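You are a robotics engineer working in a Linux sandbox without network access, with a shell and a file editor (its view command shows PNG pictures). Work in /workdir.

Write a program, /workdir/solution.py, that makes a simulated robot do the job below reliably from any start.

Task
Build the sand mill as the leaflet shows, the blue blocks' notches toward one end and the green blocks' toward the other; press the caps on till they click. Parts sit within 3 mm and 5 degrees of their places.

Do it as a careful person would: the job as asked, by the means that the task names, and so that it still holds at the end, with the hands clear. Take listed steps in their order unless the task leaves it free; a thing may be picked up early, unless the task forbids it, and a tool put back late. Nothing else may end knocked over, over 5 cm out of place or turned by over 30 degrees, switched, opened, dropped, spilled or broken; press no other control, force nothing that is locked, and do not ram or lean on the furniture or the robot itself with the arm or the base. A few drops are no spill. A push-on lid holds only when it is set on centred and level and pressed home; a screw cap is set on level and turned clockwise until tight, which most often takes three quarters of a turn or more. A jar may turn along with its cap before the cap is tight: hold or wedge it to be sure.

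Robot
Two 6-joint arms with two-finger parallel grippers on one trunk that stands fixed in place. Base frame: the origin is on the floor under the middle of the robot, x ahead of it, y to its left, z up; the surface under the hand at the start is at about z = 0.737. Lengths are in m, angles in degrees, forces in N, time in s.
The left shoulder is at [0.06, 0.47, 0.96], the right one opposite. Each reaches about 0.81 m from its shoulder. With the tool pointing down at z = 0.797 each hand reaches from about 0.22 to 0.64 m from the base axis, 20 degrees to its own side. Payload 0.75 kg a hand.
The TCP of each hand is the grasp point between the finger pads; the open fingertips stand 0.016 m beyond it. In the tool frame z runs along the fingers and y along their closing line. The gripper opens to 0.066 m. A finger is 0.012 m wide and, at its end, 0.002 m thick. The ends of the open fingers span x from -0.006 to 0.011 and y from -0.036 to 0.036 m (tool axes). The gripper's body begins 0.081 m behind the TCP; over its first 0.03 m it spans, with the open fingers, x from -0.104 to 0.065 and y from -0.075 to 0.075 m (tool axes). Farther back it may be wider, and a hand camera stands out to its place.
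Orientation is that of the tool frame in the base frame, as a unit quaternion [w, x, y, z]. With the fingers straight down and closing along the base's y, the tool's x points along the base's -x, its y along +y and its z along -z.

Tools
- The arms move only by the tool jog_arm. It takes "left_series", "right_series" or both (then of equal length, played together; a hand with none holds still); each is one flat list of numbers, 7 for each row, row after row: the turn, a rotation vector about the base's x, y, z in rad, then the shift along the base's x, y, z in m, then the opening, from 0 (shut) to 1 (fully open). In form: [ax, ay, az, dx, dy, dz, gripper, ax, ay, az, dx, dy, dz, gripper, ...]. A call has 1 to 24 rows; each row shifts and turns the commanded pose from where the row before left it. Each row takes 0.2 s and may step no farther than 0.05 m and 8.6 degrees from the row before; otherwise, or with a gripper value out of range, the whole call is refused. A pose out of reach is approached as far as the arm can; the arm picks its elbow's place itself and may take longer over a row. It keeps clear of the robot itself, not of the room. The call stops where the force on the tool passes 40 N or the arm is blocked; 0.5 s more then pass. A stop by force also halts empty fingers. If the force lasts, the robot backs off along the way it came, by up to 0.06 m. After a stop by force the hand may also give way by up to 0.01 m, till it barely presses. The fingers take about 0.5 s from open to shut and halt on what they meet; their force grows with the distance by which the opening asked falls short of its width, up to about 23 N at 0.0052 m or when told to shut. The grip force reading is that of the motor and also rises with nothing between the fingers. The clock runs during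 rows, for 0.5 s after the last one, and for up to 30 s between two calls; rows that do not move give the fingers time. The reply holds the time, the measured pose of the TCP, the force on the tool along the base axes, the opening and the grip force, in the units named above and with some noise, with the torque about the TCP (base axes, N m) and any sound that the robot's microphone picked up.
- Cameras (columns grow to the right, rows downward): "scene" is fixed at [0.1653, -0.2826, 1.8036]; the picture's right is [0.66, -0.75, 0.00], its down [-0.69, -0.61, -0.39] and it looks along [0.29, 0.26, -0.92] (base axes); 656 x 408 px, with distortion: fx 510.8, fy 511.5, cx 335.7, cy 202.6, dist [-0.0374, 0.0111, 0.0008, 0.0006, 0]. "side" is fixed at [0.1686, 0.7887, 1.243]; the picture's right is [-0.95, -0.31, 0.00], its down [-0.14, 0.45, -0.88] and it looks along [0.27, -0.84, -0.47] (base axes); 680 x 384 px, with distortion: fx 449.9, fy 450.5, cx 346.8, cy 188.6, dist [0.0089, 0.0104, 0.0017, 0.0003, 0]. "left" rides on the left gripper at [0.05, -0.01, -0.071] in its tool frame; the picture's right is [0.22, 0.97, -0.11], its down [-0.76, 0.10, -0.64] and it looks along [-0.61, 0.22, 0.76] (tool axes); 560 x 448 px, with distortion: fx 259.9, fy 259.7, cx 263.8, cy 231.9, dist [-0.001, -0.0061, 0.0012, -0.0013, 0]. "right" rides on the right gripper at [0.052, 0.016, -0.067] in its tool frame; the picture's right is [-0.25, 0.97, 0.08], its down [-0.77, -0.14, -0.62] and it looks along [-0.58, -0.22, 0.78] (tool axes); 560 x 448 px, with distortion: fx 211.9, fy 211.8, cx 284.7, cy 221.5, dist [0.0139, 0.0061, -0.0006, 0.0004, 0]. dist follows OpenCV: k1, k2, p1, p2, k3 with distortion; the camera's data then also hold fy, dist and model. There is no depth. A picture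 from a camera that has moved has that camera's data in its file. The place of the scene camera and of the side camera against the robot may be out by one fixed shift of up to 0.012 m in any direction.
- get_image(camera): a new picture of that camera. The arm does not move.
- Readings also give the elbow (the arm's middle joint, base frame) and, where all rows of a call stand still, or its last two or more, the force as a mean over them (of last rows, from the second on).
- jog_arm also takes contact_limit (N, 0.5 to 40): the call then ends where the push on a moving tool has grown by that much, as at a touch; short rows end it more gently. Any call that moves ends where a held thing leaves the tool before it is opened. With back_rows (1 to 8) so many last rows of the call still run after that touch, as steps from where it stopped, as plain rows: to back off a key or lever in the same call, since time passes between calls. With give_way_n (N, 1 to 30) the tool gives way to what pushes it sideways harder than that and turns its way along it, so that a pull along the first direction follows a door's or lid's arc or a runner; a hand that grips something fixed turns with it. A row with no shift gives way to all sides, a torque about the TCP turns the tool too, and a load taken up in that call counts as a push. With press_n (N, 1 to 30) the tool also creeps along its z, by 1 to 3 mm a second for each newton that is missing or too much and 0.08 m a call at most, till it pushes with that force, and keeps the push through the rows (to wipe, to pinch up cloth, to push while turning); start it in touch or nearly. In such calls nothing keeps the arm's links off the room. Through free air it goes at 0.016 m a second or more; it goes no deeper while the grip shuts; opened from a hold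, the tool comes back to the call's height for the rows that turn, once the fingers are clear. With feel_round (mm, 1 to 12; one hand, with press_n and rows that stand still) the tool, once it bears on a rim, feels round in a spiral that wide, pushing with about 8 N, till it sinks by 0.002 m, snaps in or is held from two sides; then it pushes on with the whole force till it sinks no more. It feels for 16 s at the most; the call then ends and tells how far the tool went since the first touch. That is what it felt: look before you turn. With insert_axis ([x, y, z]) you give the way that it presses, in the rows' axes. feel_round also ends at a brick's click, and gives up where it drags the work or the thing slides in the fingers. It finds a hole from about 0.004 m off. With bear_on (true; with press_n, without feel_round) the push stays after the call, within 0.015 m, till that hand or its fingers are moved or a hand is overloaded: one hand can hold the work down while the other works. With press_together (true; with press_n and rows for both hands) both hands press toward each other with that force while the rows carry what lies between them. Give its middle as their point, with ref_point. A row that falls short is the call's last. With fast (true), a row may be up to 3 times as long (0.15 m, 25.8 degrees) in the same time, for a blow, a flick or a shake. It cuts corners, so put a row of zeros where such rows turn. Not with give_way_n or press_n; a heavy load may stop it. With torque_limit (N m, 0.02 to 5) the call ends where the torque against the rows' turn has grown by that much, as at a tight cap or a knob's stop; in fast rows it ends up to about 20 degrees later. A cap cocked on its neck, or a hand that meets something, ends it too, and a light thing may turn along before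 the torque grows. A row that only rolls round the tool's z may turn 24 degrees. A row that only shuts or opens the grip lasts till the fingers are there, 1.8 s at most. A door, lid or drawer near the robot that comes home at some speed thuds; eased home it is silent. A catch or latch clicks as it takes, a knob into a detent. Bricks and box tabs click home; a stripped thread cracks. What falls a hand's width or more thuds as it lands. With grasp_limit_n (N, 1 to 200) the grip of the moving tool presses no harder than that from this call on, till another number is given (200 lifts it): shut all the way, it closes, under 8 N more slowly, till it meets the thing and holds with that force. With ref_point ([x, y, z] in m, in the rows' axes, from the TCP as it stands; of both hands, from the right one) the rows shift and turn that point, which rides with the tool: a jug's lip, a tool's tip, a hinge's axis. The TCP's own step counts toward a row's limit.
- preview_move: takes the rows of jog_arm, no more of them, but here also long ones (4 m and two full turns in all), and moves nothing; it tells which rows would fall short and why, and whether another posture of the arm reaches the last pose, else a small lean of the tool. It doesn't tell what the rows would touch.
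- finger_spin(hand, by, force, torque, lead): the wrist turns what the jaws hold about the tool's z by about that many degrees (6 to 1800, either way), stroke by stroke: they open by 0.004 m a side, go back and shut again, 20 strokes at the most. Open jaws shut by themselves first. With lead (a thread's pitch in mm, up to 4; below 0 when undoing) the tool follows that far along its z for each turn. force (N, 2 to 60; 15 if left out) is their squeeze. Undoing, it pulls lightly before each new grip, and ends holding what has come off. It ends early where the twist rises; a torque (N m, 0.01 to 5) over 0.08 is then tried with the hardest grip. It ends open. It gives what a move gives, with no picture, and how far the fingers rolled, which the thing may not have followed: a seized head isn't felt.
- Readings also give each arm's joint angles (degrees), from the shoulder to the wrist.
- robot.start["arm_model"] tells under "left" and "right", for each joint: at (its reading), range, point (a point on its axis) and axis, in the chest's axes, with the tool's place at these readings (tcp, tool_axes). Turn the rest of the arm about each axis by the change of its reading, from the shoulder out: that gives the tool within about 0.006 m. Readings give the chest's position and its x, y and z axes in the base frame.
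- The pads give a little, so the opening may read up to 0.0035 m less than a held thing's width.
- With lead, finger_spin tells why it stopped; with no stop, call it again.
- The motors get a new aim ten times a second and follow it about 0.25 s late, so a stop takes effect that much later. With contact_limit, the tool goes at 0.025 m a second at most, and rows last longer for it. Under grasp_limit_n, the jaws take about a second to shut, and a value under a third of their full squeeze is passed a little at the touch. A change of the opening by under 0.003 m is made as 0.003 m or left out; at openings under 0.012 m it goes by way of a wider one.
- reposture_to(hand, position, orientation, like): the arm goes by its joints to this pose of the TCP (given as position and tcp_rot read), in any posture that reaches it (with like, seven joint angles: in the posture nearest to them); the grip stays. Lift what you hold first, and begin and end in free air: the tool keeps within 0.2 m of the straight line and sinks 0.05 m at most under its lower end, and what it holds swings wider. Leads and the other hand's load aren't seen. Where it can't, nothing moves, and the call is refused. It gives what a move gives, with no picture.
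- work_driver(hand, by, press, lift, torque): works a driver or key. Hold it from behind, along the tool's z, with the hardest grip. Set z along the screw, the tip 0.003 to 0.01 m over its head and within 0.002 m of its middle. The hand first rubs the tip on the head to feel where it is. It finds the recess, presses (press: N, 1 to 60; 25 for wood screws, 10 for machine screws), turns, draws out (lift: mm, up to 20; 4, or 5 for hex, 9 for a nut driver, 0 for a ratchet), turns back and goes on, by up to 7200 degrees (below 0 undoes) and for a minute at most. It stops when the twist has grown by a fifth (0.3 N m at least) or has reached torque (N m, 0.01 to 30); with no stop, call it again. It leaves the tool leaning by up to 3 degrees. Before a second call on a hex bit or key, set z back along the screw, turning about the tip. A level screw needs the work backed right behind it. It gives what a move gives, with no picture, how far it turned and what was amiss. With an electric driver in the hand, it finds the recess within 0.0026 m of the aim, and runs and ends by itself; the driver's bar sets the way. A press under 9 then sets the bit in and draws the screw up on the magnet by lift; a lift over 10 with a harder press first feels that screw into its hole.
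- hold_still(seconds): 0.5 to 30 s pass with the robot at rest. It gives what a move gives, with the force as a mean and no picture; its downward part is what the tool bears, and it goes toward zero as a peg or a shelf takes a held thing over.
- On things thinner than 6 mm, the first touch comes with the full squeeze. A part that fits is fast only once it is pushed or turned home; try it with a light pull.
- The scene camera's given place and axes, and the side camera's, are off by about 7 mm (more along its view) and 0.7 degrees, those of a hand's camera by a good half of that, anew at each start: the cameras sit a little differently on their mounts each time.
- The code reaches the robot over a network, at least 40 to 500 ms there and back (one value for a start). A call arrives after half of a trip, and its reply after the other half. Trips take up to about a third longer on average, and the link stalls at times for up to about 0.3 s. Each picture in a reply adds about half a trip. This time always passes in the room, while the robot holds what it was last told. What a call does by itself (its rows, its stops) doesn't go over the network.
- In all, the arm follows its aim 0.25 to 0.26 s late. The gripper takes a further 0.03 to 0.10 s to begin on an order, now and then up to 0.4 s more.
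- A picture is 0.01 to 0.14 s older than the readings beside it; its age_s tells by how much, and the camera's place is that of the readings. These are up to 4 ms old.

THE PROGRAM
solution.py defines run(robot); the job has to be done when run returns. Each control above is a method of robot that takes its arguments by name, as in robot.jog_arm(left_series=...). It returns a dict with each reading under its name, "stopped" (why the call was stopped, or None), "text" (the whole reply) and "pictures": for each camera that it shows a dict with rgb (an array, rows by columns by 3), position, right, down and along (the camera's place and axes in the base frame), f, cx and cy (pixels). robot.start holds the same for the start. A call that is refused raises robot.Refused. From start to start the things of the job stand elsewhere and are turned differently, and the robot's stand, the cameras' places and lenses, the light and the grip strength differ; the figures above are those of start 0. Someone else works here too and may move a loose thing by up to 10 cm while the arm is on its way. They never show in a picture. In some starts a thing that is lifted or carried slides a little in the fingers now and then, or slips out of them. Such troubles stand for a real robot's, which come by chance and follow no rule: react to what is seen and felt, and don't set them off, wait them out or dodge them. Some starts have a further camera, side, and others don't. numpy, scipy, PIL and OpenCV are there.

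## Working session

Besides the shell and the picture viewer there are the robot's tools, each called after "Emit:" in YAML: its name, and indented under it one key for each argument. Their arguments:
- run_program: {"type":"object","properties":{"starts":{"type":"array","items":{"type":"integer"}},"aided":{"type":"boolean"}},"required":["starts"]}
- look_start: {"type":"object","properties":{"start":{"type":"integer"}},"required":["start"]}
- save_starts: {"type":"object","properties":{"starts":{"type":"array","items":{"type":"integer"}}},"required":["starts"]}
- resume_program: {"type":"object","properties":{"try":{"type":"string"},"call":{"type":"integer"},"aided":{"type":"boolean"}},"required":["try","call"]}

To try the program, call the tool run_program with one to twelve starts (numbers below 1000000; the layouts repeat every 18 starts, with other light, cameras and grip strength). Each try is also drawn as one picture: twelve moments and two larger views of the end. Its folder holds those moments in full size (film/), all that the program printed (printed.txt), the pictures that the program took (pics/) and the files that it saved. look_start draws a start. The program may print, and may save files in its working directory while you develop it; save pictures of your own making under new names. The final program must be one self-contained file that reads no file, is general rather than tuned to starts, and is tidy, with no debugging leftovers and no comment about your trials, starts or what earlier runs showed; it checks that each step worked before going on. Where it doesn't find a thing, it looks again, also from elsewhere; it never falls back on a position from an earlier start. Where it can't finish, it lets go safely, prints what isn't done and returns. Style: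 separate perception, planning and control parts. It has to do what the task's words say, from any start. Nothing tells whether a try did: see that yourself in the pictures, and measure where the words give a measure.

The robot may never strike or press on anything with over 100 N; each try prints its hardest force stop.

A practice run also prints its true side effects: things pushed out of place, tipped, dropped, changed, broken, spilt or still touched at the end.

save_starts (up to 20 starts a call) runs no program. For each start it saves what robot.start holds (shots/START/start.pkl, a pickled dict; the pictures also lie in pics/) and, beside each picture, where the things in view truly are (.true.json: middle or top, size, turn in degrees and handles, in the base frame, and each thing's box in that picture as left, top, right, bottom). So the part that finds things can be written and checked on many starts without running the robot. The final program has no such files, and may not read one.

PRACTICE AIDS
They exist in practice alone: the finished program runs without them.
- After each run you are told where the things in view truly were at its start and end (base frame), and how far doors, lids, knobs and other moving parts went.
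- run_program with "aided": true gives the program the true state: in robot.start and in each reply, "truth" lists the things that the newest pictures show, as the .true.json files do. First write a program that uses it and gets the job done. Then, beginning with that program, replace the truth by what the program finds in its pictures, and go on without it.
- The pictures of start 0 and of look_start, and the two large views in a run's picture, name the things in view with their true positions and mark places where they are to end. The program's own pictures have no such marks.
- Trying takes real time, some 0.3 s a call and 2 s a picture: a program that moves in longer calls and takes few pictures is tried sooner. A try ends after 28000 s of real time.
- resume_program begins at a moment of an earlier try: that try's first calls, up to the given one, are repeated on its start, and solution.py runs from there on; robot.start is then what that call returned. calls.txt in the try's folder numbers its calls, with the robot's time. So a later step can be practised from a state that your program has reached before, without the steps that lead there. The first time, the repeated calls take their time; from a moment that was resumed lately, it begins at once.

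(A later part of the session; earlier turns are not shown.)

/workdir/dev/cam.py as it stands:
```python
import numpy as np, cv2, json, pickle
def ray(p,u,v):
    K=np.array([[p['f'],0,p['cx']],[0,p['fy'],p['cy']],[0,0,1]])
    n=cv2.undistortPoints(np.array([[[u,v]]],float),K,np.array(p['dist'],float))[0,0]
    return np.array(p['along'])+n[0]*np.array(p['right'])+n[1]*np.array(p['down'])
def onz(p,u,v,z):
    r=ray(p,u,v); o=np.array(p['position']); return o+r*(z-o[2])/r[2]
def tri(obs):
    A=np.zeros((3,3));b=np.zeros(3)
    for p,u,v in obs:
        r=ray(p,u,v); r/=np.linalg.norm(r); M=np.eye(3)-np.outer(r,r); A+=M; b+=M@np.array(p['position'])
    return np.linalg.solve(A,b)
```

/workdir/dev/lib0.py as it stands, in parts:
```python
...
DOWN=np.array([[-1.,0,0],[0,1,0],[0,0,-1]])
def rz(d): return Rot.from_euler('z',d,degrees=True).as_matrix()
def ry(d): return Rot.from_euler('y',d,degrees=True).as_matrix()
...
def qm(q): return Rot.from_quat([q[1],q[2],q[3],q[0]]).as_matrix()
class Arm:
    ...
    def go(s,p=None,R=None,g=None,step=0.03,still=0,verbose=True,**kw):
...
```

```bash
cd /workdir; ls runs/002_start0 runs/002_start0/pics | head -50; cut -c1-260 runs/002_start0/printed.txt | head -95; head -20 runs/002_start0/calls.txt | cut -c1-200
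```

```text
runs/002_start0:
calls.txt
film
film.png
pics
printed.txt
solution.py

runs/002_start0/pics:
000_left.json
000_left.png
000_right.json
000_right.png
000_scene.json
000_scene.png
000_side.json
000_side.png
004_left.json
004_left.png
006_left.json
006_left.png
008_left.json
008_left.png
010_left.json
010_left.png
013_left.json
013_left.png
015_left.json
015_left.png
017_left.json
017_left.png
019_left.json
019_left.png
['Refused', '__class__', '__copy__', '__deepcopy__', '__delattr__', '__dict__', '__dir__', '__doc__', '__eq__', '__firstlineno__', '__format__', '__ge__', '__getattr__', '__getattribute__', '__getstate__', '__gt__', '__hash__', '__init__', '__init_subclass__',
right t 2.4 cmd [ 0.33 -0.33  1.05] err mm [1.6 1.  7. ] rot [ 0.7  0.2 -0.3] F [6.5, 3.8, 3.4] w 0.0659 None [27.0, -10.2, 0.0, 101.9, 0.7, 88.2, 27.2]
clock: 2.4
left_position: [0.3801, 0.2305, 1.0325]
left_tcp_rot: [-0.008, 0.001, 1.0, 0.006]
left_force: [2.2, -2.0, 1.1]
left_torque: [0.0, 0.1, -0.04]
left_grip_width: 0.0659
left_finger_force: 0.0
left_joint angles: [36.8, 8.7, 0.0, 84.2, 0.0, 88.3, 36.6]
left_elbow: [0.1441, 0.4071, 1.2472]
right_position: [0.3316, -0.329, 1.057]
right_tcp_rot: [-0.002, 0.003, 1.0, 0.006]
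right_force: [6.5, 3.8, 3.4]
right_torque: [0.0, -0.1, -0.09]
right_grip_width: 0.0659
right_finger_force: 0.1
right_joint angles: [27.0, -10.2, 0.0, 101.9, 0.7, 88.2, 27.2]
right_elbow: [0.0649, -0.4669, 1.2661]
right joints allow a turn about the tool's z of: [140.0, -200.0]
chest position: [0.0, 0.0001, 0.9599]
chest axes: [[1.0, 0.0, 0.0], [0.0, 1.0, 0.0], [0.0, 0.0, 1.0]]
{'stopped': None, 'clock': 2.4, 'left_position': [0.3801, 0.2305, 1.0325], 'left_tcp_rot': [-0.008, 0.001, 1.0, 0.006], 'left_force': [2.2, -2.0, 1.1], 'left_torque': [0.0, 0.1, -0.04], 'left_grip_width': 0.0659, 'left_finger_force': 0.0, 'left_joint angles': 
left t 5.2 cmd [0.7  0.2  1.05] err mm [-59.    4.   -9.5] rot [0.4 7.2 1.8] F [-4.2, 1.4, 0.7] w 0.0659 None [26.7, 52.7, 0.0, 13.1, -6.9, 87.2, 15.5]
left t 6.3 cmd [0.7  0.1  1.05] err mm [-58.4 104.7  -9.8] rot [0.7 7.1 2. ] F [-3.3, 2.2, 0.5] w 0.0659 None [26.7, 53.1, 0.0, 12.5, -7.1, 87.4, 15.5]
left t 7.4 cmd [0.7  0.   1.05] err mm [-59.8 202.2 -10.1] rot [0.7 7.1 1.7] F [-2.4, 1.4, 1.6] w 0.0659 None [27.0, 53.2, 0.0, 12.3, -7.3, 87.6, 15.5]
left t 8.5 cmd [ 0.7  -0.08  1.05] err mm [-60.1 280.9 -10.6] rot [0.8 7.2 1.8] F [-2.4, 2.2, 1.3] w 0.0659 None [27.2, 53.2, 0.0, 12.3, -7.4, 87.6, 15.7]
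left t 11.7 cmd [0.6505 0.2    0.96  ] err mm [-63.6 277.6 -15.6] rot [-0.   7.7  1.7] F [11.6, 1.4, -0.8] w 0.0659 None [-3.7, 19.4, 0.0, 90.3, 11.0, 44.4, -19.6]
left t 13.4 cmd [0.6505 0.1    0.96  ] err mm [-67.1 277.4 -13.5] rot [0.2 7.4 1.5] F [-7.0, 0.9, -2.8] w 0.0659 None [9.4, 19.4, 0.0, 90.0, 2.3, 43.0, -2.1]
left t 15.1 cmd [0.6505 0.     0.96  ] err mm [-66.1 278.7 -10.1] rot [0.5 7.1 1.4] F [-10.1, 4.5, -1.3] w 0.0659 None [21.6, 24.2, 0.0, 81.9, -6.1, 46.4, 14.5]
left t 16.6 cmd [ 0.6505 -0.08    0.96  ] err mm [-67.7 279.3 -12.6] rot [0.7 7.  1.5] F [-10.1, 5.6, -1.2] w 0.0659 None [30.3, 31.0, 0.0, 71.0, -10.9, 51.7, 24.7]
taken
{'stopped': None, 'taken': '', 'truth': [{'name': 'mill base', 'centre': [0.377, -0.01, 0.833], 'size': [0.202, 0.132, 0.194], 'yaw': -62.0, 'tilt': 0, 'foot_top_z': [0.737, 0.93]}, {'name': 'blue side block', 'centre': [0.289, 0.177, 0.763], 'size': [0.127, 0
left t 17.8 cmd [ 0.6505 -0.08    0.96  ] err mm [-67.5 279.5 -12.7] rot [0.8 7.  1.5] F [-11.5, 7.2, -1.0] w 0.0659 None [30.3, 31.1, 0.0, 70.9, -11.0, 51.8, 24.8]
left t 18.6 cmd [ 0.6505 -0.08    0.96  ] err mm [-67.5 279.5 -12.7] rot [0.8 7.  1.5] F [-9.9, 7.2, -0.6] w 0.0659 None [30.3, 31.1, 0.0, 70.9, -11.0, 51.8, 24.8]
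left t 19.5 cmd [ 0.6505 -0.08    0.96  ] err mm [-67.5 279.5 -12.7] rot [0.8 7.  1.5] F [-10.6, 6.8, -1.8] w 0.0659 None [30.3, 31.1, 0.0, 70.9, -11.0, 51.8, 24.8]
left t 22.6 cmd [0.45 0.2  1.  ] err mm [-60.  275.3  -7.1] rot [0.1 6.5 2.2] F [7.9, -0.2, 1.1] w 0.0659 None [-0.9, 0.3, 0.0, 102.9, 0.0, 83.5, 1.3]
left t 23.4 cmd [0.45 0.2  1.  ] err mm [-60.7 275.5  -7.3] rot [0.  6.8 2.1] F [7.7, -1.0, 1.0] w 0.0659 None [-1.0, 0.3, 0.0, 102.9, 0.0, 83.7, 1.1]
left t 24.3 cmd [0.45 0.2  1.  ] err mm [-60.7 275.5  -7.3] rot [0.  6.8 2.1] F [8.0, -0.5, 1.3] w 0.0659 None [-1.0, 0.3, 0.0, 102.9, 0.0, 83.7, 1.1]
left t 25.2 cmd [0.45 0.2  1.  ] err mm [-60.7 275.5  -7.3] rot [0.  6.8 2.1] F [7.8, 0.1, -0.3] w 0.0659 None [-1.0, 0.3, 0.0, 102.9, 0.0, 83.7, 1.1]
left t 26.1 cmd [0.451 0.2   1.   ] err mm [-61.8 275.5  -7.3] rot [0.  6.9 2.1] F [6.4, -0.9, -0.5] w 0.0659 None [-1.0, 0.3, 0.0, 102.9, 0.0, 83.7, 1.1]
left t 26.9 cmd [0.452 0.2   1.   ] err mm [-63.  275.5  -7.3] rot [0.  6.9 2.1] F [2.0, -1.3, -0.1] w 0.0659 None [-1.0, 0.3, 0.0, 102.9, 0.0, 83.8, 1.1]
left t 27.8 cmd [0.453 0.2   1.   ] err mm [-64.  275.5  -7.3] rot [0.  6.9 2.1] F [2.5, -1.2, -1.2] w 0.0659 None [-1.0, 0.3, 0.0, 102.9, 0.0, 83.8, 1.1]
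left t 28.7 cmd [0.454 0.2   1.   ] err mm [-65.3 275.7  -6.7] rot [0.  7.  2.1] F [-3.3, 0.3, -3.3] w 0.0659 None [-1.0, 0.3, 0.0, 102.9, 0.0, 83.9, 1.1]
left t 29.6 cmd [0.455 0.2   1.   ] err mm [-66.3 275.7  -6.7] rot [0.  7.  2.1] F [-3.3, -0.9, -1.7] w 0.0659 None [-1.0, 0.3, 0.0, 102.9, 0.0, 83.9, 1.1]
left t 30.4 cmd [0.456 0.2   1.   ] err mm [-66.6 275.6  -6. ] rot [0.  6.8 2.1] F [-5.9, -0.9, -2.2] w 0.0659 None [-1.0, 0.3, 0.0, 102.7, 0.0, 83.9, 1.1]
left t 31.3 cmd [0.457 0.2   1.   ] err mm [-66.3 275.5  -5.1] rot [0.  6.7 2.1] F [-8.4, -0.5, -2.6] w 0.0659 None [-1.0, 0.4, 0.0, 102.4, 0.0, 83.9, 1.1]
left t 32.2 cmd [0.458 0.2   1.   ] err mm [-66.6 275.6  -5.4] rot [0.  6.7 2.1] F [-8.2, -0.3, -2.6] w 0.0659 None [-1.0, 0.5, 0.0, 102.3, 0.0, 84.0, 1.1]
left t 33.0 cmd [0.459 0.2   1.   ] err mm [-66.8 275.6  -5.5] rot [0.  6.7 2.1] F [-8.0, -0.2, -2.1] w 0.0659 None [-1.0, 0.7, 0.0, 102.1, 0.0, 84.0, 1.1]
left t 33.9 cmd [0.46 0.2  1.  ] err mm [-66.9 275.7  -5.7] rot [0.  6.7 2.1] F [-7.7, -0.7, -2.8] w 0.0659 None [-1.0, 0.8, 0.0, 102.0, 0.0, 84.0, 1.1]
left t 34.8 cmd [0.459 0.2   1.   ] err mm [-65.7 275.7  -5.9] rot [0.  6.8 2.1] F [-5.8, -0.7, -2.3] w 0.0659 None [-1.0, 0.9, 0.0, 101.9, 0.0, 84.0, 1.1]
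left t 35.7 cmd [0.458 0.2   1.   ] err mm [-64.8 275.7  -5.9] rot [0.  6.8 2.1] F [-0.9, -0.8, -2.2] w 0.0659 None [-1.0, 0.9, 0.0, 101.9, 0.0, 84.0, 1.1]
left t 36.5 cmd [0.457 0.2   1.   ] err mm [-63.8 275.6  -5.9] rot [0.  6.8 2.1] F [4.0, -0.9, 0.3] w 0.0659 None [-1.0, 0.9, 0.0, 101.9, 0.0, 84.0, 1.1]
left t 37.4 cmd [0.456 0.2   1.   ] err mm [-62.8 275.6  -5.9] rot [0.  6.8 2.1] F [6.0, -0.6, 0.1] w 0.0659 None [-1.0, 0.9, 0.0, 101.9, 0.0, 84.0, 1.1]
left t 38.3 cmd [0.455 0.2   1.   ] err mm [-62.9 275.6  -6.7] rot [0.  7.  2.1] F [8.7, -0.4, 0.9] w 0.0659 None [-1.0, 0.9, 0.0, 102.1, 0.0, 84.0, 1.1]
left t 39.1 cmd [0.454 0.2   1.   ] err mm [-62.6 275.5  -7. ] rot [0.  7.  2.1] F [9.6, -0.6, 1.2] w 0.0659 None [-1.0, 0.8, 0.0, 102.3, 0.0, 84.0, 1.1]
left t 40.0 cmd [0.453 0.2   1.   ] err mm [-62.4 275.5  -7. ] rot [0.  7.  2.1] F [9.6, -1.1, 2.3] w 0.0659 None [-1.0, 0.6, 0.0, 102.5, 0.0, 84.0, 1.1]
left t 40.9 cmd [0.452 0.2   1.   ] err mm [-62.2 275.6  -6.7] rot [0.  7.  2.1] F [9.3, 0.4, 0.7] w 0.0659 None [-1.0, 0.5, 0.0, 102.6, 0.0, 83.9, 1.1]
left t 41.8 cmd [0.451 0.2   1.   ] err mm [-62.1 275.5  -6.6] rot [0.  7.  2.1] F [8.7, 0.1, 1.7] w 0.0659 None [-1.0, 0.3, 0.0, 102.8, 0.0, 83.9, 1.1]
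left t 42.6 cmd [0.45 0.2  1.  ] err mm [-62.5 275.8  -6.6] rot [0.  7.  2.1] F [9.7, -0.5, 2.0] w 0.0659 None [-1.0, 0.1, 0.0, 103.1, 0.0, 83.9, 1.0]
left t 43.5 cmd [0.45  0.2   1.001] err mm [-62.8 275.8  -7.2] rot [0.  7.  2.1] F [7.4, -0.8, -0.5] w 0.0659 None [-1.0, 0.0, 0.0, 103.1, 0.0, 83.9, 1.0]
left t 44.4 cmd [0.45  0.2   1.002] err mm [-63.1 275.8  -8.1] rot [0.  7.1 2.1] F [5.5, -0.3, -0.3] w 0.0659 None [-1.0, 0.0, 0.0, 103.1, 0.0, 84.0, 1.0]
left t 45.2 cmd [0.45  0.2   1.003] err mm [-63.7 275.5  -8.8] rot [0.  7.2 2.1] F [4.5, 0.4, -1.6] w 0.0659 None [-1.0, -0.1, 0.0, 103.1, 0.0, 84.2, 1.0]
left t 46.1 cmd [0.45  0.2   1.004] err mm [-64.7 275.6  -9.5] rot [0.  7.5 2.1] F [0.5, -0.6, -3.3] w 0.0659 None [-1.0, -0.1, 0.0, 103.1, 0.0, 84.5, 1.0]
left t 47.0 cmd [0.45  0.2   1.005] err mm [-64.7 275.6 -10.5] rot [0.  7.5 2.1] F [1.7, 0.0, -4.6] w 0.0659 None [-1.0, -0.1, 0.0, 103.1, 0.0, 84.5, 1.0]
left t 47.9 cmd [0.45  0.2   1.006] err mm [-65.5 275.7 -10.6] rot [0.  7.7 2.1] F [-0.4, -0.7, -4.2] w 0.0659 None [-1.0, -0.1, 0.0, 103.0, 0.0, 84.9, 1.0]
left t 48.7 cmd [0.45  0.2   1.007] err mm [-65.5 276.2 -10.5] rot [0.  7.7 2.1] F [0.5, -1.5, -3.9] w 0.0659 None [-1.1, -0.2, 0.0, 102.8, 0.0, 85.0, 1.0]
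left t 49.6 cmd [0.45  0.2   1.008] err mm [-65.5 276.2 -11.4] rot [0.  7.7 2.1] F [0.6, 0.1, -6.6] w 0.0659 None [-1.1, -0.2, 0.0, 102.8, 0.0, 85.1, 1.0]
left t 50.5 cmd [0.45  0.2   1.009] err mm [-65.9 276.  -11.4] rot [0.  7.7 2.1] F [0.4, -1.1, -4.7] w 0.0659 None [-1.1, -0.3, 0.0, 102.8, 0.0, 85.3, 1.0]
left t 51.4 cmd [0.45 0.2  1.01] err mm [-66.  276.2 -10. ] rot [0.  7.7 2.1] F [1.1, -0.3, -4.3] w 0.0659 None [-1.1, -0.4, 0.0, 102.4, 0.0, 85.7, 1.0]
left t 52.2 cmd [0.45  0.2   1.009] err mm [-65.5 276.2  -9. ] rot [0.  7.5 2.1] F [0.8, -0.9, -3.7] w 0.0659 None [-1.1, -0.4, 0.0, 102.4, 0.0, 85.6, 1.0]
left t 53.1 cmd [0.45  0.2   1.008] err mm [-64.4 276.   -8.1] rot [0.  7.3 2.1] F [3.3, -0.5, -1.6] w 0.0659 None [-1.1, -0.4, 0.0, 102.4, 0.0, 85.3, 1.0]
left t 54.0 cmd [0.45  0.2   1.007] err mm [-64.3 276.   -7.1] rot [0.  7.3 2.1] F [3.9, 0.0, -1.2] w 0.0659 None [-1.1, -0.4, 0.0, 102.4, 0.0, 85.3, 1.0]
left t 54.8 cmd [0.45  0.2   1.006] err mm [-63.9 276.1  -6.3] rot [0.  7.1 2.1] F [4.2, -0.1, 0.6] w 0.0659 None [-1.1, -0.4, 0.0, 102.4, 0.0, 85.1, 1.0]
left t 55.7 cmd [0.45  0.2   1.005] err mm [-63.1 276.2  -5.2] rot [0.  6.9 2.1] F [6.2, -0.3, 0.2] w 0.0659 None [-1.1, -0.4, 0.0, 102.4, 0.0, 84.9, 1.0]
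left t 56.6 cmd [0.45  0.2   1.004] err mm [-62.6 276.3  -4.4] rot [0.  6.8 2.1] F [7.2, 0.6, 1.2] w 0.0659 None [-1.1, -0.4, 0.0, 102.4, 0.0, 84.7, 1.0]
left t 57.5 cmd [0.45  0.2   1.003] err mm [-62.7 276.3  -4.2] rot [0.  6.8 2.1] F [6.4, -0.8, 1.8] w 0.0659 None [-1.1, -0.4, 0.0, 102.6, 0.0, 84.5, 1.0]
left t 58.3 cmd [0.45  0.2   1.002] err mm [-62.8 276.1  -4.1] rot [0.  6.8 2.1] F [6.1, -0.2, 1.2] w 0.0659 None [-1.1, -0.4, 0.0, 102.7, 0.0, 84.4, 1.0]
left t 59.2 cmd [0.45  0.2   1.001] err mm [-63.1 276.1  -3.8] rot [0.  6.8 2.1] F [5.9, -0.3, 2.8] w 0.0659 None [-1.1, -0.4, 0.0, 102.9, 0.0, 84.2, 1.0]
left t 60.1 cmd [0.45 0.2  1.  ] err mm [-62.8 276.1  -3.1] rot [0.  6.7 2.1] F [5.5, -1.1, 1.4] w 0.0659 None [-1.1, -0.4, 0.0, 103.0, 0.0, 84.1, 1.0]
{'stopped': None, 'text': 'left hand would fall short: row 1 (row 1: the arm is stretched; short by 0.132 m and 0.0 degrees; no clear posture reaches the last pose from here)', 'left hand would fall short': 'row 1 (row 1: the arm is stretched; short by 0.132 m
1 2.4 s jog_arm
2 5.2 s jog_arm
3 5.3 s get_image
4 6.3 s jog_arm
5 6.5 s get_image
6 7.4 s jog_arm
7 7.6 s get_image
8 8.5 s jog_arm
9 8.7 s get_image
10 11.7 s jog_arm
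11 11.8 s get_image
12 13.4 s jog_arm
13 13.6 s get_image
14 15.1 s jog_arm
15 15.3 s get_image
16 16.6 s jog_arm
17 16.8 s get_image
18 17.8 s jog_arm
19 18.6 s jog_arm
20 19.5 s jog_arm
```

```bash
cd /workdir; cat > dev/kin0.py <<'E'
L1=np.hypot(0.05955,0.3); A1=np.arctan2(0.05955,0.3); L2=0.3; L3=0.1997
SH={'left':np.array([0.06,0.47,0.96]),'right':np.array([0.06,-0.47,0.96])}
def ik(h,p,R):
    w=np.array(p)-L3*R[:,2]-SH[h]
    q1=np.arctan2(w[1],w[0]); r=np.hypot(w[0],w[1]); d=np.hypot(r,w[2])
    c=(d*d-L1*L1-L2*L2)/(2*L1*L2)
    if abs(c)>1: return None
    b=np.arccos(c); up=np.arctan2(r,w[2])-np.arctan2(L2*np.sin(b),L1+L2*np.cos(b))
    q2=up-A1; q4=b+A1
    F=rz(np.degrees(q1))@ry(np.degrees(q2+q4))
    M=F.T@R
    a,b,c=Rot.from_matrix(M).as_euler('ZYZ',degrees=True)
    s=-1 if h=='left' else 1
    return np.array([s*np.degrees(q1),np.degrees(q2),0,np.degrees(q4),s*a,b,s*c])
def look_pose(h,start,eye,target,roll_hint,pix=(0,-0.45)):
    p=start['pictures'][h]; R0=qm(start[h+'_tcp_rot'])
    c=R0.T@(p['position']-np.array(start[h+'_position']))
    v=R0.T@(p['along']+pix[0]*p['right']+pix[1]*p['down']); v/=np.linalg.norm(v)
    d=np.array(target)-np.array(eye); d/=np.linalg.norm(d)
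    R=Rot.align_vectors([d,roll_hint],[v,[0,1,0]],weights=[np.inf,1])[0].as_matrix()
    return np.array(eye)-R@c,R
E
cat dev/lib0.py dev/kin0.py > /tmp/t.py; cat >> /tmp/t.py <<'E'
import json
d=pickle.load(open('shots/0/start.pkl','rb'))
for h in SH: print(np.round(ik(h,d[h+'_position'],qm(d[h+'_tcp_rot'])),1),d[h+'_joint angles'])
print(np.round(ik('left',[0.5828,0.1993,0.9474],Rot.from_rotvec([.7,7,1.5],degrees=True).as_matrix()@rz(-12)@ry(-35)@DOWN),1))
for s in range(18):
    th={}
    for c in ['scene','side','left','right']:
        for t in json.load(open(f'shots/{s}/pics/000_{c}.true.json'))['things']:
            th[(t['name'],tuple(t['centre']))]=t
    print(s,end=' ')
    for k in sorted(th):
        c=np.array(k[1]); dl,dr=[np.linalg.norm((c-SH[h])[:2]) for h in SH]
        nm={'blue side block':'B','green side block':'G','mill base':'BASE','post cap':'c','mill bridge':'br','sand hopper':'ho','red paddle wheel':'R','yellow paddle wheel':'Y'}.get(k[0])
        if nm: print(f"{nm}:{dl*100:.0f}/{dr*100:.0f}",end=' ')
        if nm=='BASE':
            v=c-SH['right']; print(f"(rel{(th[k]['yaw']-np.degrees(np.arctan2(v[1],v[0]))+90)%180-90:.0f})",end=' ')
    print()
E
python3 /tmp/t.py
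```

```text
[36.8  8.7  0.  84.2  0.1 88.3 36.7] [36.8, 8.7, 0.0, 84.2, 0.1, 88.3, 36.6]
[54.4 28.2  0.  57.3 -0.  95.9 54.1] [54.4, 28.2, 0.0, 57.3, 0.0, 96.0, 54.0]
[ 30.3  31.    0.   71.  -11.   51.7  24.8]
0 B:37/69 B:44/80 G:44/90 G:69/80 BASE:58/56 (rel63) br:101/56 c:33/82 c:35/91 c:52/86 c:60/89 R:76/43 ho:102/45 Y:84/37 
1 B:39/65 B:54/71 G:42/69 G:58/89 BASE:67/60 (rel-65) br:90/42 c:52/52 c:31/80 c:35/92 c:61/79 R:81/28 ho:99/33 Y:89/24 
2 B:48/53 B:62/62 G:49/72 G:60/76 BASE:78/54 (rel-45) br:95/47 c:39/63 c:31/80 c:46/79 c:42/92 R:81/32 ho:109/50 Y:90/28 
3 B:35/74 B:45/72 G:45/78 G:61/72 BASE:63/52 (rel47) br:93/52 c:45/62 c:28/100 c:47/87 c:59/80 R:78/35 ho:111/51 Y:87/31 
4 B:45/67 B:59/93 G:50/75 G:63/85 BASE:69/61 (rel85) br:96/59 c:30/93 c:45/90 c:52/95 c:72/104 R:81/45 ho:108/51 Y:89/41 
5 B:50/63 B:60/69 G:48/59 G:68/83 BASE:73/46 (rel29) br:89/53 c:35/75 c:35/84 c:44/79 c:81/65 R:91/27 ho:105/48 Y:99/24 
6 B:58/49 B:67/66 G:50/65 G:55/80 BASE:78/54 (rel-39) br:92/47 c:28/90 c:38/89 c:46/90 c:51/93 R:77/34 ho:104/46 Y:86/29 
7 B:47/60 B:62/77 G:37/91 G:80/62 BASE:69/51 (rel50) br:96/57 c:45/68 c:51/78 c:68/65 c:53/84 R:80/33 ho:102/36 Y:88/29 
8 B:46/65 B:64/75 G:31/75 G:51/86 BASE:66/56 (rel-42) br:96/59 c:41/97 c:60/84 c:60/94 c:65/84 R:76/36 ho:102/37 Y:85/31 
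9 B:50/67 B:70/61 G:40/64 G:67/56 BASE:73/34 (rel-57) br:104/41 c:37/83 c:58/66 c:50/80 c:59/76 R:93/26 ho:121/48 Y:102/26 
10 B:41/63 B:56/75 G:56/43 G:43/71 BASE:66/59 (rel-19) br:79/51 c:32/86 c:51/66 c:48/79 c:57/68 R:80/29 ho:95/42 Y:88/23 
11 B:45/65 B:54/90 G:43/59 G:58/62 BASE:72/46 (rel-46) br:96/47 c:31/85 c:50/68 c:49/80 c:60/80 R:83/30 ho:119/54 Y:93/29 
12 B:47/77 B:56/91 G:29/70 G:33/75 BASE:61/62 (rel46) br:91/53 c:47/62 c:43/75 c:37/98 c:45/92 R:78/45 ho:104/50 Y:85/36 
13 B:49/75 B:54/83 G:49/63 G:72/77 BASE:68/58 (rel-21) br:91/59 c:32/88 c:56/67 c:50/90 c:59/101 R:80/33 ho:108/41 Y:89/30 
14 B:42/57 B:70/71 G:46/70 G:61/86 BASE:70/46 (rel67) br:99/45 c:48/64 c:39/79 c:43/82 c:60/96 R:85/30 ho:116/54 Y:95/26 
15 B:42/73 B:63/72 G:50/75 G:72/52 BASE:63/49 (rel31) br:89/40 c:43/56 c:23/79 c:62/62 c:58/83 R:80/30 ho:106/34 Y:88/25 
16 B:47/74 B:53/80 G:41/69 G:69/87 BASE:69/48 (rel51) br:79/66 c:30/84 c:37/83 c:36/97 c:66/97 R:83/34 ho:109/49 Y:92/30 
17 B:45/68 B:44/84 G:54/52 G:58/65 BASE:75/55 (rel2) br:91/37 c:27/80 c:34/81 c:62/73 c:66/80 R:74/33 ho:108/39 Y:82/28 
```

Emit:
save_starts:
  starts: [18,19,20,21,22,23,24,25,26,27,28,29,30,31,32,33,34,35]

```text
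shots/18: start.pkl, pics/000_scene.true.json, pics/000_right.true.json, pics/000_left.true.json, pics/000_side.true.json
shots/19: start.pkl, pics/000_scene.true.json, pics/000_right.true.json, pics/000_left.true.json, pics/000_side.true.json
shots/20: start.pkl, pics/000_scene.true.json, pics/000_right.true.json, pics/000_left.true.json, pics/000_side.true.json
shots/21: start.pkl, pics/000_scene.true.json, pics/000_right.true.json, pics/000_left.true.json, pics/000_side.true.json
shots/22: start.pkl, pics/000_scene.true.json, pics/000_right.true.json, pics/000_left.true.json, pics/000_side.true.json
shots/23: start.pkl, pics/000_scene.true.json, pics/000_right.true.json, pics/000_left.true.json, pics/000_side.true.json
shots/24: start.pkl, pics/000_scene.true.json, pics/000_right.true.json, pics/000_left.true.json, pics/000_side.true.json
shots/25: start.pkl, pics/000_scene.true.json, pics/000_right.true.json, pics/000_left.true.json, pics/000_side.true.json
shots/26: start.pkl, pics/000_scene.true.json, pics/000_right.true.json, pics/000_left.true.json, pics/000_side.true.json
shots/27: start.pkl, pics/000_scene.true.json, pics/000_right.true.json, pics/000_left.true.json, pics/000_side.true.json
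shots/28: start.pkl, pics/000_scene.true.json, pics/000_right.true.json, pics/000_left.true.json, pics/000_side.true.json
shots/29: start.pkl, pics/000_scene.true.json, pics/000_right.true.json, pics/000_left.true.json, pics/000_side.true.json
shots/30: start.pkl, pics/000_scene.true.json, pics/000_right.true.json, pics/000_left.true.json, pics/000_side.true.json
shots/31: start.pkl, pics/000_scene.true.json, pics/000_right.true.json, pics/000_left.true.json, pics/000_side.true.json
shots/32: start.pkl, pics/000_scene.true.json, pics/000_right.true.json, pics/000_left.true.json, pics/000_side.true.json
shots/33: start.pkl, pics/000_scene.true.json, pics/000_right.true.json, pics/000_left.true.json, pics/000_side.true.json
shots/34: start.pkl, pics/000_scene.true.json, pics/000_right.true.json, pics/000_left.true.json, pics/000_side.true.json
shots/35: start.pkl, pics/000_scene.true.json, pics/000_right.true.json, pics/000_left.true.json, pics/000_side.true.json
```

```bash
cd /workdir; sed -i 's/range(18)/range(18,36)/' /tmp/t.py; python3 /tmp/t.py | tail -18; cat >> dev/cam.py <<'E'
import glob
def truth(s):
    th={}
    for f in glob.glob(f'/workdir/shots/{s}/pics/000_*.true.json'):
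        for t in json.load(open(f))['things']: th[(t['name'],tuple(t['centre']))]=t
    return [th[k] for k in sorted(th)]
E
python3 - <<'E'
import sys; sys.path.insert(0,'dev')
from cam import *
for s in (0,18,1,19):
    for t in truth(s): print(s,t['name'],t['centre'],t['size'],t['yaw'],t['tilt'])
for s in range(36):
    print(s,[(t['name'],t['tilt']) for t in truth(s) if t['tilt'] not in(0,11)], [ (t['size'][0],t['foot_top_z'][0]) for t in truth(s) if t['name']=='mill base'],end=';')
E
python3 -c "import matplotlib; print('mpl')"; python3 -c "import numba"; python3 -c "import torch"; python3 -c "import mujoco"; which gcc; free -g
```

```text
18 B:37/69 B:44/80 G:44/90 G:69/80 BASE:58/56 (rel63) br:101/56 c:33/82 c:35/91 c:52/86 c:60/89 R:76/43 ho:102/45 Y:84/37 
19 B:39/65 B:54/71 G:42/69 G:58/89 BASE:67/60 (rel-65) br:90/42 c:52/52 c:31/80 c:35/92 c:61/79 R:81/28 ho:99/33 Y:89/24 
20 B:48/53 B:62/62 G:49/72 G:60/76 BASE:78/54 (rel-45) br:95/47 c:39/63 c:31/80 c:46/79 c:42/92 R:81/32 ho:109/50 Y:90/28 
21 B:35/74 B:45/72 G:45/78 G:61/72 BASE:63/52 (rel47) br:93/52 c:45/62 c:28/100 c:47/87 c:59/80 R:78/35 ho:111/51 Y:87/31 
22 B:45/67 B:59/93 G:50/75 G:63/85 BASE:69/61 (rel85) br:96/59 c:30/93 c:45/90 c:52/95 c:72/104 R:81/45 ho:108/51 Y:89/41 
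23 B:50/63 B:60/69 G:48/59 G:68/83 BASE:73/46 (rel29) br:89/53 c:35/75 c:35/84 c:44/79 c:81/65 R:91/27 ho:105/48 Y:99/24 
24 B:58/49 B:67/66 G:50/65 G:55/80 BASE:78/54 (rel-39) br:92/47 c:28/90 c:38/89 c:46/90 c:51/93 R:77/34 ho:104/46 Y:86/29 
25 B:47/60 B:62/77 G:37/91 G:80/62 BASE:69/51 (rel50) br:96/57 c:45/68 c:51/78 c:68/65 c:53/84 R:80/33 ho:102/36 Y:88/29 
26 B:46/65 B:64/75 G:31/75 G:51/86 BASE:66/56 (rel-42) br:96/59 c:41/97 c:60/84 c:60/94 c:65/84 R:76/36 ho:102/37 Y:85/31 
27 B:50/67 B:70/61 G:40/64 G:67/56 BASE:73/34 (rel-57) br:104/41 c:37/83 c:58/66 c:50/80 c:59/76 R:93/26 ho:121/48 Y:102/26 
28 B:41/63 B:56/75 G:56/43 G:43/71 BASE:66/59 (rel-19) br:79/51 c:32/86 c:51/66 c:48/79 c:57/68 R:80/29 ho:95/42 Y:88/23 
29 B:45/65 B:54/90 G:43/59 G:58/62 BASE:72/46 (rel-46) br:96/47 c:31/85 c:50/68 c:49/80 c:60/80 R:83/30 ho:119/54 Y:93/29 
30 B:47/77 B:56/91 G:29/70 G:33/75 BASE:61/62 (rel46) br:91/53 c:47/62 c:43/75 c:37/98 c:45/92 R:78/45 ho:104/50 Y:85/36 
31 B:49/75 B:54/83 G:49/63 G:72/77 BASE:68/58 (rel-21) br:91/59 c:32/88 c:56/67 c:50/90 c:59/101 R:80/33 ho:108/41 Y:89/30 
32 B:42/57 B:70/71 G:46/70 G:61/86 BASE:70/46 (rel67) br:99/45 c:48/64 c:39/79 c:43/82 c:60/96 R:85/30 ho:116/54 Y:95/26 
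33 B:42/73 B:63/72 G:50/75 G:72/52 BASE:63/49 (rel31) br:89/40 c:43/56 c:23/79 c:62/62 c:58/83 R:80/30 ho:106/34 Y:88/25 
34 B:47/74 B:53/80 G:41/69 G:69/87 BASE:69/48 (rel51) br:79/66 c:30/84 c:37/83 c:36/96 c:66/97 R:83/34 ho:109/49 Y:92/30 
35 B:45/68 B:44/84 G:54/52 G:58/65 BASE:75/55 (rel2) br:91/37 c:27/80 c:34/81 c:62/73 c:66/80 R:74/33 ho:108/40 Y:82/28 
0 blue side block [0.289, 0.177, 0.763] [0.127, 0.02, 0.053] -85.0 0
0 blue side block [0.431, 0.239, 0.763] [0.127, 0.02, 0.053] 83.0 0
0 green side block [0.478, 0.324, 0.776] [0.127, 0.02, 0.079] -95.0 0
0 green side block [0.634, 0.086, 0.776] [0.127, 0.02, 0.079] -90.0 0
0 mill base [0.377, -0.01, 0.833] [0.202, 0.132, 0.194] -62.0 0
0 mill bridge [0.613, -0.37, 0.755] [0.127, 0.093, 0.036] -53.0 0
0 post cap [0.343, 0.298, 0.746] [0.018, 0.018, 0.019] -147.0 0
0 post cap [0.4, 0.375, 0.746] [0.018, 0.018, 0.019] -60.0 0
0 post cap [0.529, 0.256, 0.746] [0.018, 0.018, 0.019] 139.0 0
0 post cap [0.612, 0.226, 0.746] [0.018, 0.018, 0.019] 66.0 0
0 red paddle wheel [0.397, -0.208, 0.789] [0.081, 0.097, 0.081] 86.0 11
0 sand hopper [0.511, -0.446, 0.765] [0.097, 0.056, 0.057] 68.0 0
0 wheel rest [0.394, -0.253, 0.766] [0.182, 0.093, 0.059] -94.0 0
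0 yellow paddle wheel [0.39, -0.305, 0.789] [0.061, 0.097, 0.061] 86.0 11
18 blue side block [0.289, 0.177, 0.763] [0.127, 0.02, 0.053] -85.0 0
18 blue side block [0.431, 0.239, 0.763] [0.127, 0.02, 0.053] 83.0 0
18 green side block [0.478, 0.324, 0.776] [0.127, 0.02, 0.079] -95.0 0
18 green side block [0.634, 0.086, 0.776] [0.127, 0.02, 0.079] -90.0 0
18 mill base [0.377, -0.01, 0.833] [0.202, 0.132, 0.194] -62.0 0
18 mill bridge [0.613, -0.37, 0.755] [0.127, 0.093, 0.036] -53.0 0
18 post cap [0.343, 0.298, 0.746] [0.018, 0.018, 0.019] -147.0 0
18 post cap [0.4, 0.375, 0.746] [0.018, 0.018, 0.019] -60.0 0
18 post cap [0.529, 0.256, 0.746] [0.018, 0.018, 0.019] 139.0 0
18 post cap [0.612, 0.226, 0.746] [0.018, 0.018, 0.019] 66.0 0
18 red paddle wheel [0.397, -0.208, 0.789] [0.081, 0.097, 0.081] 86.0 11
18 sand hopper [0.511, -0.446, 0.765] [0.097, 0.056, 0.057] 68.0 0
18 wheel rest [0.394, -0.253, 0.766] [0.182, 0.093, 0.059] -94.0 0
18 yellow paddle wheel [0.39, -0.305, 0.789] [0.061, 0.097, 0.061] 86.0 11
1 blue side block [0.27, 0.145, 0.77] [0.116, 0.018, 0.048] -77.0 0
1 blue side block [0.463, 0.111, 0.77] [0.116, 0.018, 0.048] -127.0 0
1 green side block [0.343, 0.162, 0.782] [0.116, 0.018, 0.072] 119.0 0
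1 green side block [0.597, 0.239, 0.782] [0.116, 0.018, 0.072] 166.0 0
1 mill base [0.486, -0.051, 0.835] [0.185, 0.12, 0.177] -20.0 0
1 mill bridge [0.456, -0.336, 0.763] [0.116, 0.085, 0.033] 135.0 0
1 post cap [0.285, 0.002, 0.755] [0.017, 0.017, 0.017] 178.0 0
1 post cap [0.313, 0.288, 0.755] [0.017, 0.017, 0.017] 69.0 0
1 post cap [0.398, 0.389, 0.755] [0.017, 0.017, 0.017] 0.0 0
1 post cap [0.568, 0.139, 0.755] [0.017, 0.017, 0.017] -127.0 0
1 red paddle wheel [0.289, -0.307, 0.794] [0.074, 0.089, 0.074] 88.0 11
1 sand hopper [0.386, -0.466, 0.772] [0.089, 0.051, 0.052] 102.0 0
1 wheel rest [0.287, -0.349, 0.773] [0.166, 0.085, 0.054] -92.0 0
1 yellow paddle wheel [0.286, -0.395, 0.794] [0.055, 0.089, 0.055] 88.0 11
19 blue side block [0.27, 0.145, 0.77] [0.116, 0.018, 0.048] -77.0 0
19 blue side block [0.463, 0.111, 0.77] [0.116, 0.018, 0.048] -127.0 0
19 green side block [0.343, 0.162, 0.782] [0.116, 0.018, 0.072] 119.0 0
19 green side block [0.597, 0.239, 0.782] [0.116, 0.018, 0.072] 166.0 0
19 mill base [0.486, -0.051, 0.835] [0.185, 0.12, 0.177] -20.0 0
19 mill bridge [0.456, -0.336, 0.763] [0.116, 0.085, 0.033] 135.0 0
19 post cap [0.285, 0.002, 0.755] [0.017, 0.017, 0.017] 178.0 0
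19 post cap [0.313, 0.288, 0.755] [0.017, 0.017, 0.017] 69.0 0
19 post cap [0.398, 0.389, 0.755] [0.017, 0.017, 0.017] 0.0 0
19 post cap [0.568, 0.139, 0.755] [0.017, 0.017, 0.017] -127.0 0
19 red paddle wheel [0.289, -0.307, 0.794] [0.074, 0.089, 0.074] 88.0 11
19 sand hopper [0.386, -0.466, 0.772] [0.089, 0.051, 0.052] 102.0 0
19 wheel rest [0.287, -0.349, 0.773] [0.166, 0.085, 0.054] -92.0 0
19 yellow paddle wheel [0.286, -0.395, 0.794] [0.055, 0.089, 0.055] 88.0 11
0 [] [(0.202, 0.737)];1 [] [(0.185, 0.746)];2 [] [(0.188, 0.748)];3 [] [(0.203, 0.743)];4 [] [(0.186, 0.745)];5 [] [(0.202, 0.738)];6 [] [(0.207, 0.737)];7 [] [(0.192, 0.736)];8 [] [(0.197, 0.745)];9 [] [(0.212, 0.748)];               total        used        free      shared  buff/cache   available
Mem:               3           0           3           0           0           3
Swap:              0           0           0Traceback (most recent call last):
  File "<stdin>", line 6, in <module>
KeyError: 'tilt'
Traceback (most recent call last):
  File "<string>", line 1, in <module>
    import matplotlib; print('mpl')
    ^^^^^^^^^^^^^^^^^
ModuleNotFoundError: No module named 'matplotlib'
Traceback (most recent call last):
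  File "<string>", line 1, in <module>
    import numba
ModuleNotFoundError: No module named 'numba'
Traceback (most recent call last):
  File "<string>", line 1, in <module>
    import torch
ModuleNotFoundError: No module named 'torch'
which: no gcc in (/usr/local/sbin:/usr/local/bin:/usr/sbin:/usr/bin:/sbin:/bin)
```

```bash
cd /workdir; cat dev/lib0.py dev/kin0.py > solution.py; cat >> solution.py <<'E'
def run(robot):
    L=Arm(robot,'left'); R=Arm(robot,'right'); log=[]
    def look(a,eye,tg,hint=None,pix=(0,-0.35)):
        d=np.array(tg)-SH[a.h]; d[2]=0; d/=np.linalg.norm(d)
        p,Rm=look_pose(a.h,robot.start,eye,tg,[-d[1],d[0],0] if hint is None else hint,pix)
        q=ik(a.h,p,Rm)
        if q is None or q[3]<25 or q[5]>122 or abs(q[4])>150 or abs(q[6])>165 or q[3]>170: print('skip',eye,q); return
        o=a.go(p,Rm,still=2)
        im=robot.get_image(camera=a.h)
        log.append((a.h,{k:v for k,v in o.items() if k!='pictures'},im['pictures'][a.h]))
    R.go([0.33,-0.33,1.05],DOWN)
    look(L,[0.63,0.24,1.06],[0.79,0.17,0.92])
    look(L,[0.60,0.12,1.04],[0.79,0.08,0.92])
    look(L,[0.58,0.22,0.97],[0.73,0.16,0.82])
    L.go([0.35,0.35,1.05],DOWN)
    look(R,[0.62,-0.16,1.05],[0.79,-0.06,0.92])
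    look(R,[0.61,-0.13,0.98],[0.75,-0.04,0.85])
    look(R,[0.61,-0.13,0.91],[0.71,-0.04,0.78])
    pickle.dump(log,open('log.pkl','wb'))
E
```

```text
(no output)
```

Emit:
run_program:
  starts: [0]
  aided: true

```text
start 0: the program ran to its end; ended at 9 s after 4 calls; force stops 0; side effects: none; picture: runs/004_start0/film.png
truly, at the start (base frame, m): mill base middle [0.377, -0.01, 0.833], turned -62.0 degrees; blue side block middle [0.289, 0.177, 0.763], turned -85.0 degrees; blue side block middle [0.431, 0.239, 0.763], turned 83.0 degrees; green side block middle [0.478, 0.324, 0.776], turned -95.0 degrees; green side block middle [0.634, 0.086, 0.776], turned -90.0 degrees; red paddle wheel middle [0.397, -0.208, 0.789], turned 86.0 degrees; yellow paddle wheel middle [0.39, -0.305, 0.789], turned 86.0 degrees; mill bridge middle [0.613, -0.37, 0.755], turned -53.0 degrees; sand hopper middle [0.511, -0.446, 0.765], turned 68.0 degrees; post cap middle [0.529, 0.256, 0.746], turned 139.0 degrees; post cap middle [0.4, 0.375, 0.746], turned -60.0 degrees; post cap middle [0.612, 0.226, 0.746], turned 66.0 degrees; post cap middle [0.343, 0.298, 0.746], turned -147.0 degrees; wheel rest middle [0.394, -0.253, 0.766], turned -94.0 degrees
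truly, at the end (base frame, m): mill base middle [0.377, -0.01, 0.833], turned -62.0 degrees; blue side block middle [0.289, 0.177, 0.763], turned -85.0 degrees; blue side block middle [0.431, 0.239, 0.763], turned 83.0 degrees; green side block middle [0.478, 0.324, 0.776], turned -95.0 degrees; green side block middle [0.634, 0.086, 0.776], turned -90.0 degrees; red paddle wheel middle [0.397, -0.208, 0.789], turned 86.0 degrees; yellow paddle wheel middle [0.39, -0.305, 0.789], turned 86.0 degrees; mill bridge middle [0.613, -0.37, 0.755], turned -53.0 degrees; sand hopper middle [0.511, -0.446, 0.765], turned 68.0 degrees; post cap middle [0.529, 0.256, 0.746], turned 139.0 degrees; post cap middle [0.4, 0.375, 0.746], turned -60.0 degrees; post cap middle [0.612, 0.226, 0.746], turned 66.0 degrees; post cap middle [0.343, 0.298, 0.746], turned -147.0 degrees; wheel rest middle [0.394, -0.253, 0.766], turned -94.0 degrees
right t 2.4 cmd [ 0.33 -0.33  1.05] err mm [2.1 1.4 6.9] rot [ 0.7  0.2 -0.3] F [6.6, 3.9, 3.4] w 0.0659 None [27.0, -10.0, 0.0, 101.7, 0.7, 88.2, 27.2]
skip [0.63, 0.24, 1.06] None
skip [0.6, 0.12, 1.04] None
left t 5.5 cmd [0.6499 0.1864 0.9286] err mm [-2.5  1.6 -6.8] rot [-0.6  1.1  0. ] F [-17.0, 6.3, -1.6] w 0.0659 None [22.8, 48.2, 0.0, 45.0, 10.6, 60.7, -9.3]
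left t 9.0 cmd [0.35 0.35 1.05] err mm [ 3.1 -2.7  0.9] rot [-0.5 -0.2 -0.5] F [6.3, -2.7, 2.2] w 0.0659 None [22.5, -8.1, 0.0, 100.9, 0.4, 86.8, 21.9]
skip [0.62, -0.16, 1.05] None
skip [0.61, -0.13, 0.98] None
skip [0.61, -0.13, 0.91] None
```

```bash
cd /workdir; python3 -c "
import cv2,glob
i=cv2.imread(sorted(glob.glob('runs/004_start0/pics/*_left.png'))[-1]); cv2.imwrite('out/a.png',cv2.resize(i[::-1,::-1],None,fx=2.5,fy=2.5,interpolation=cv2.INTER_CUBIC))"
```

```text
(no output)
```

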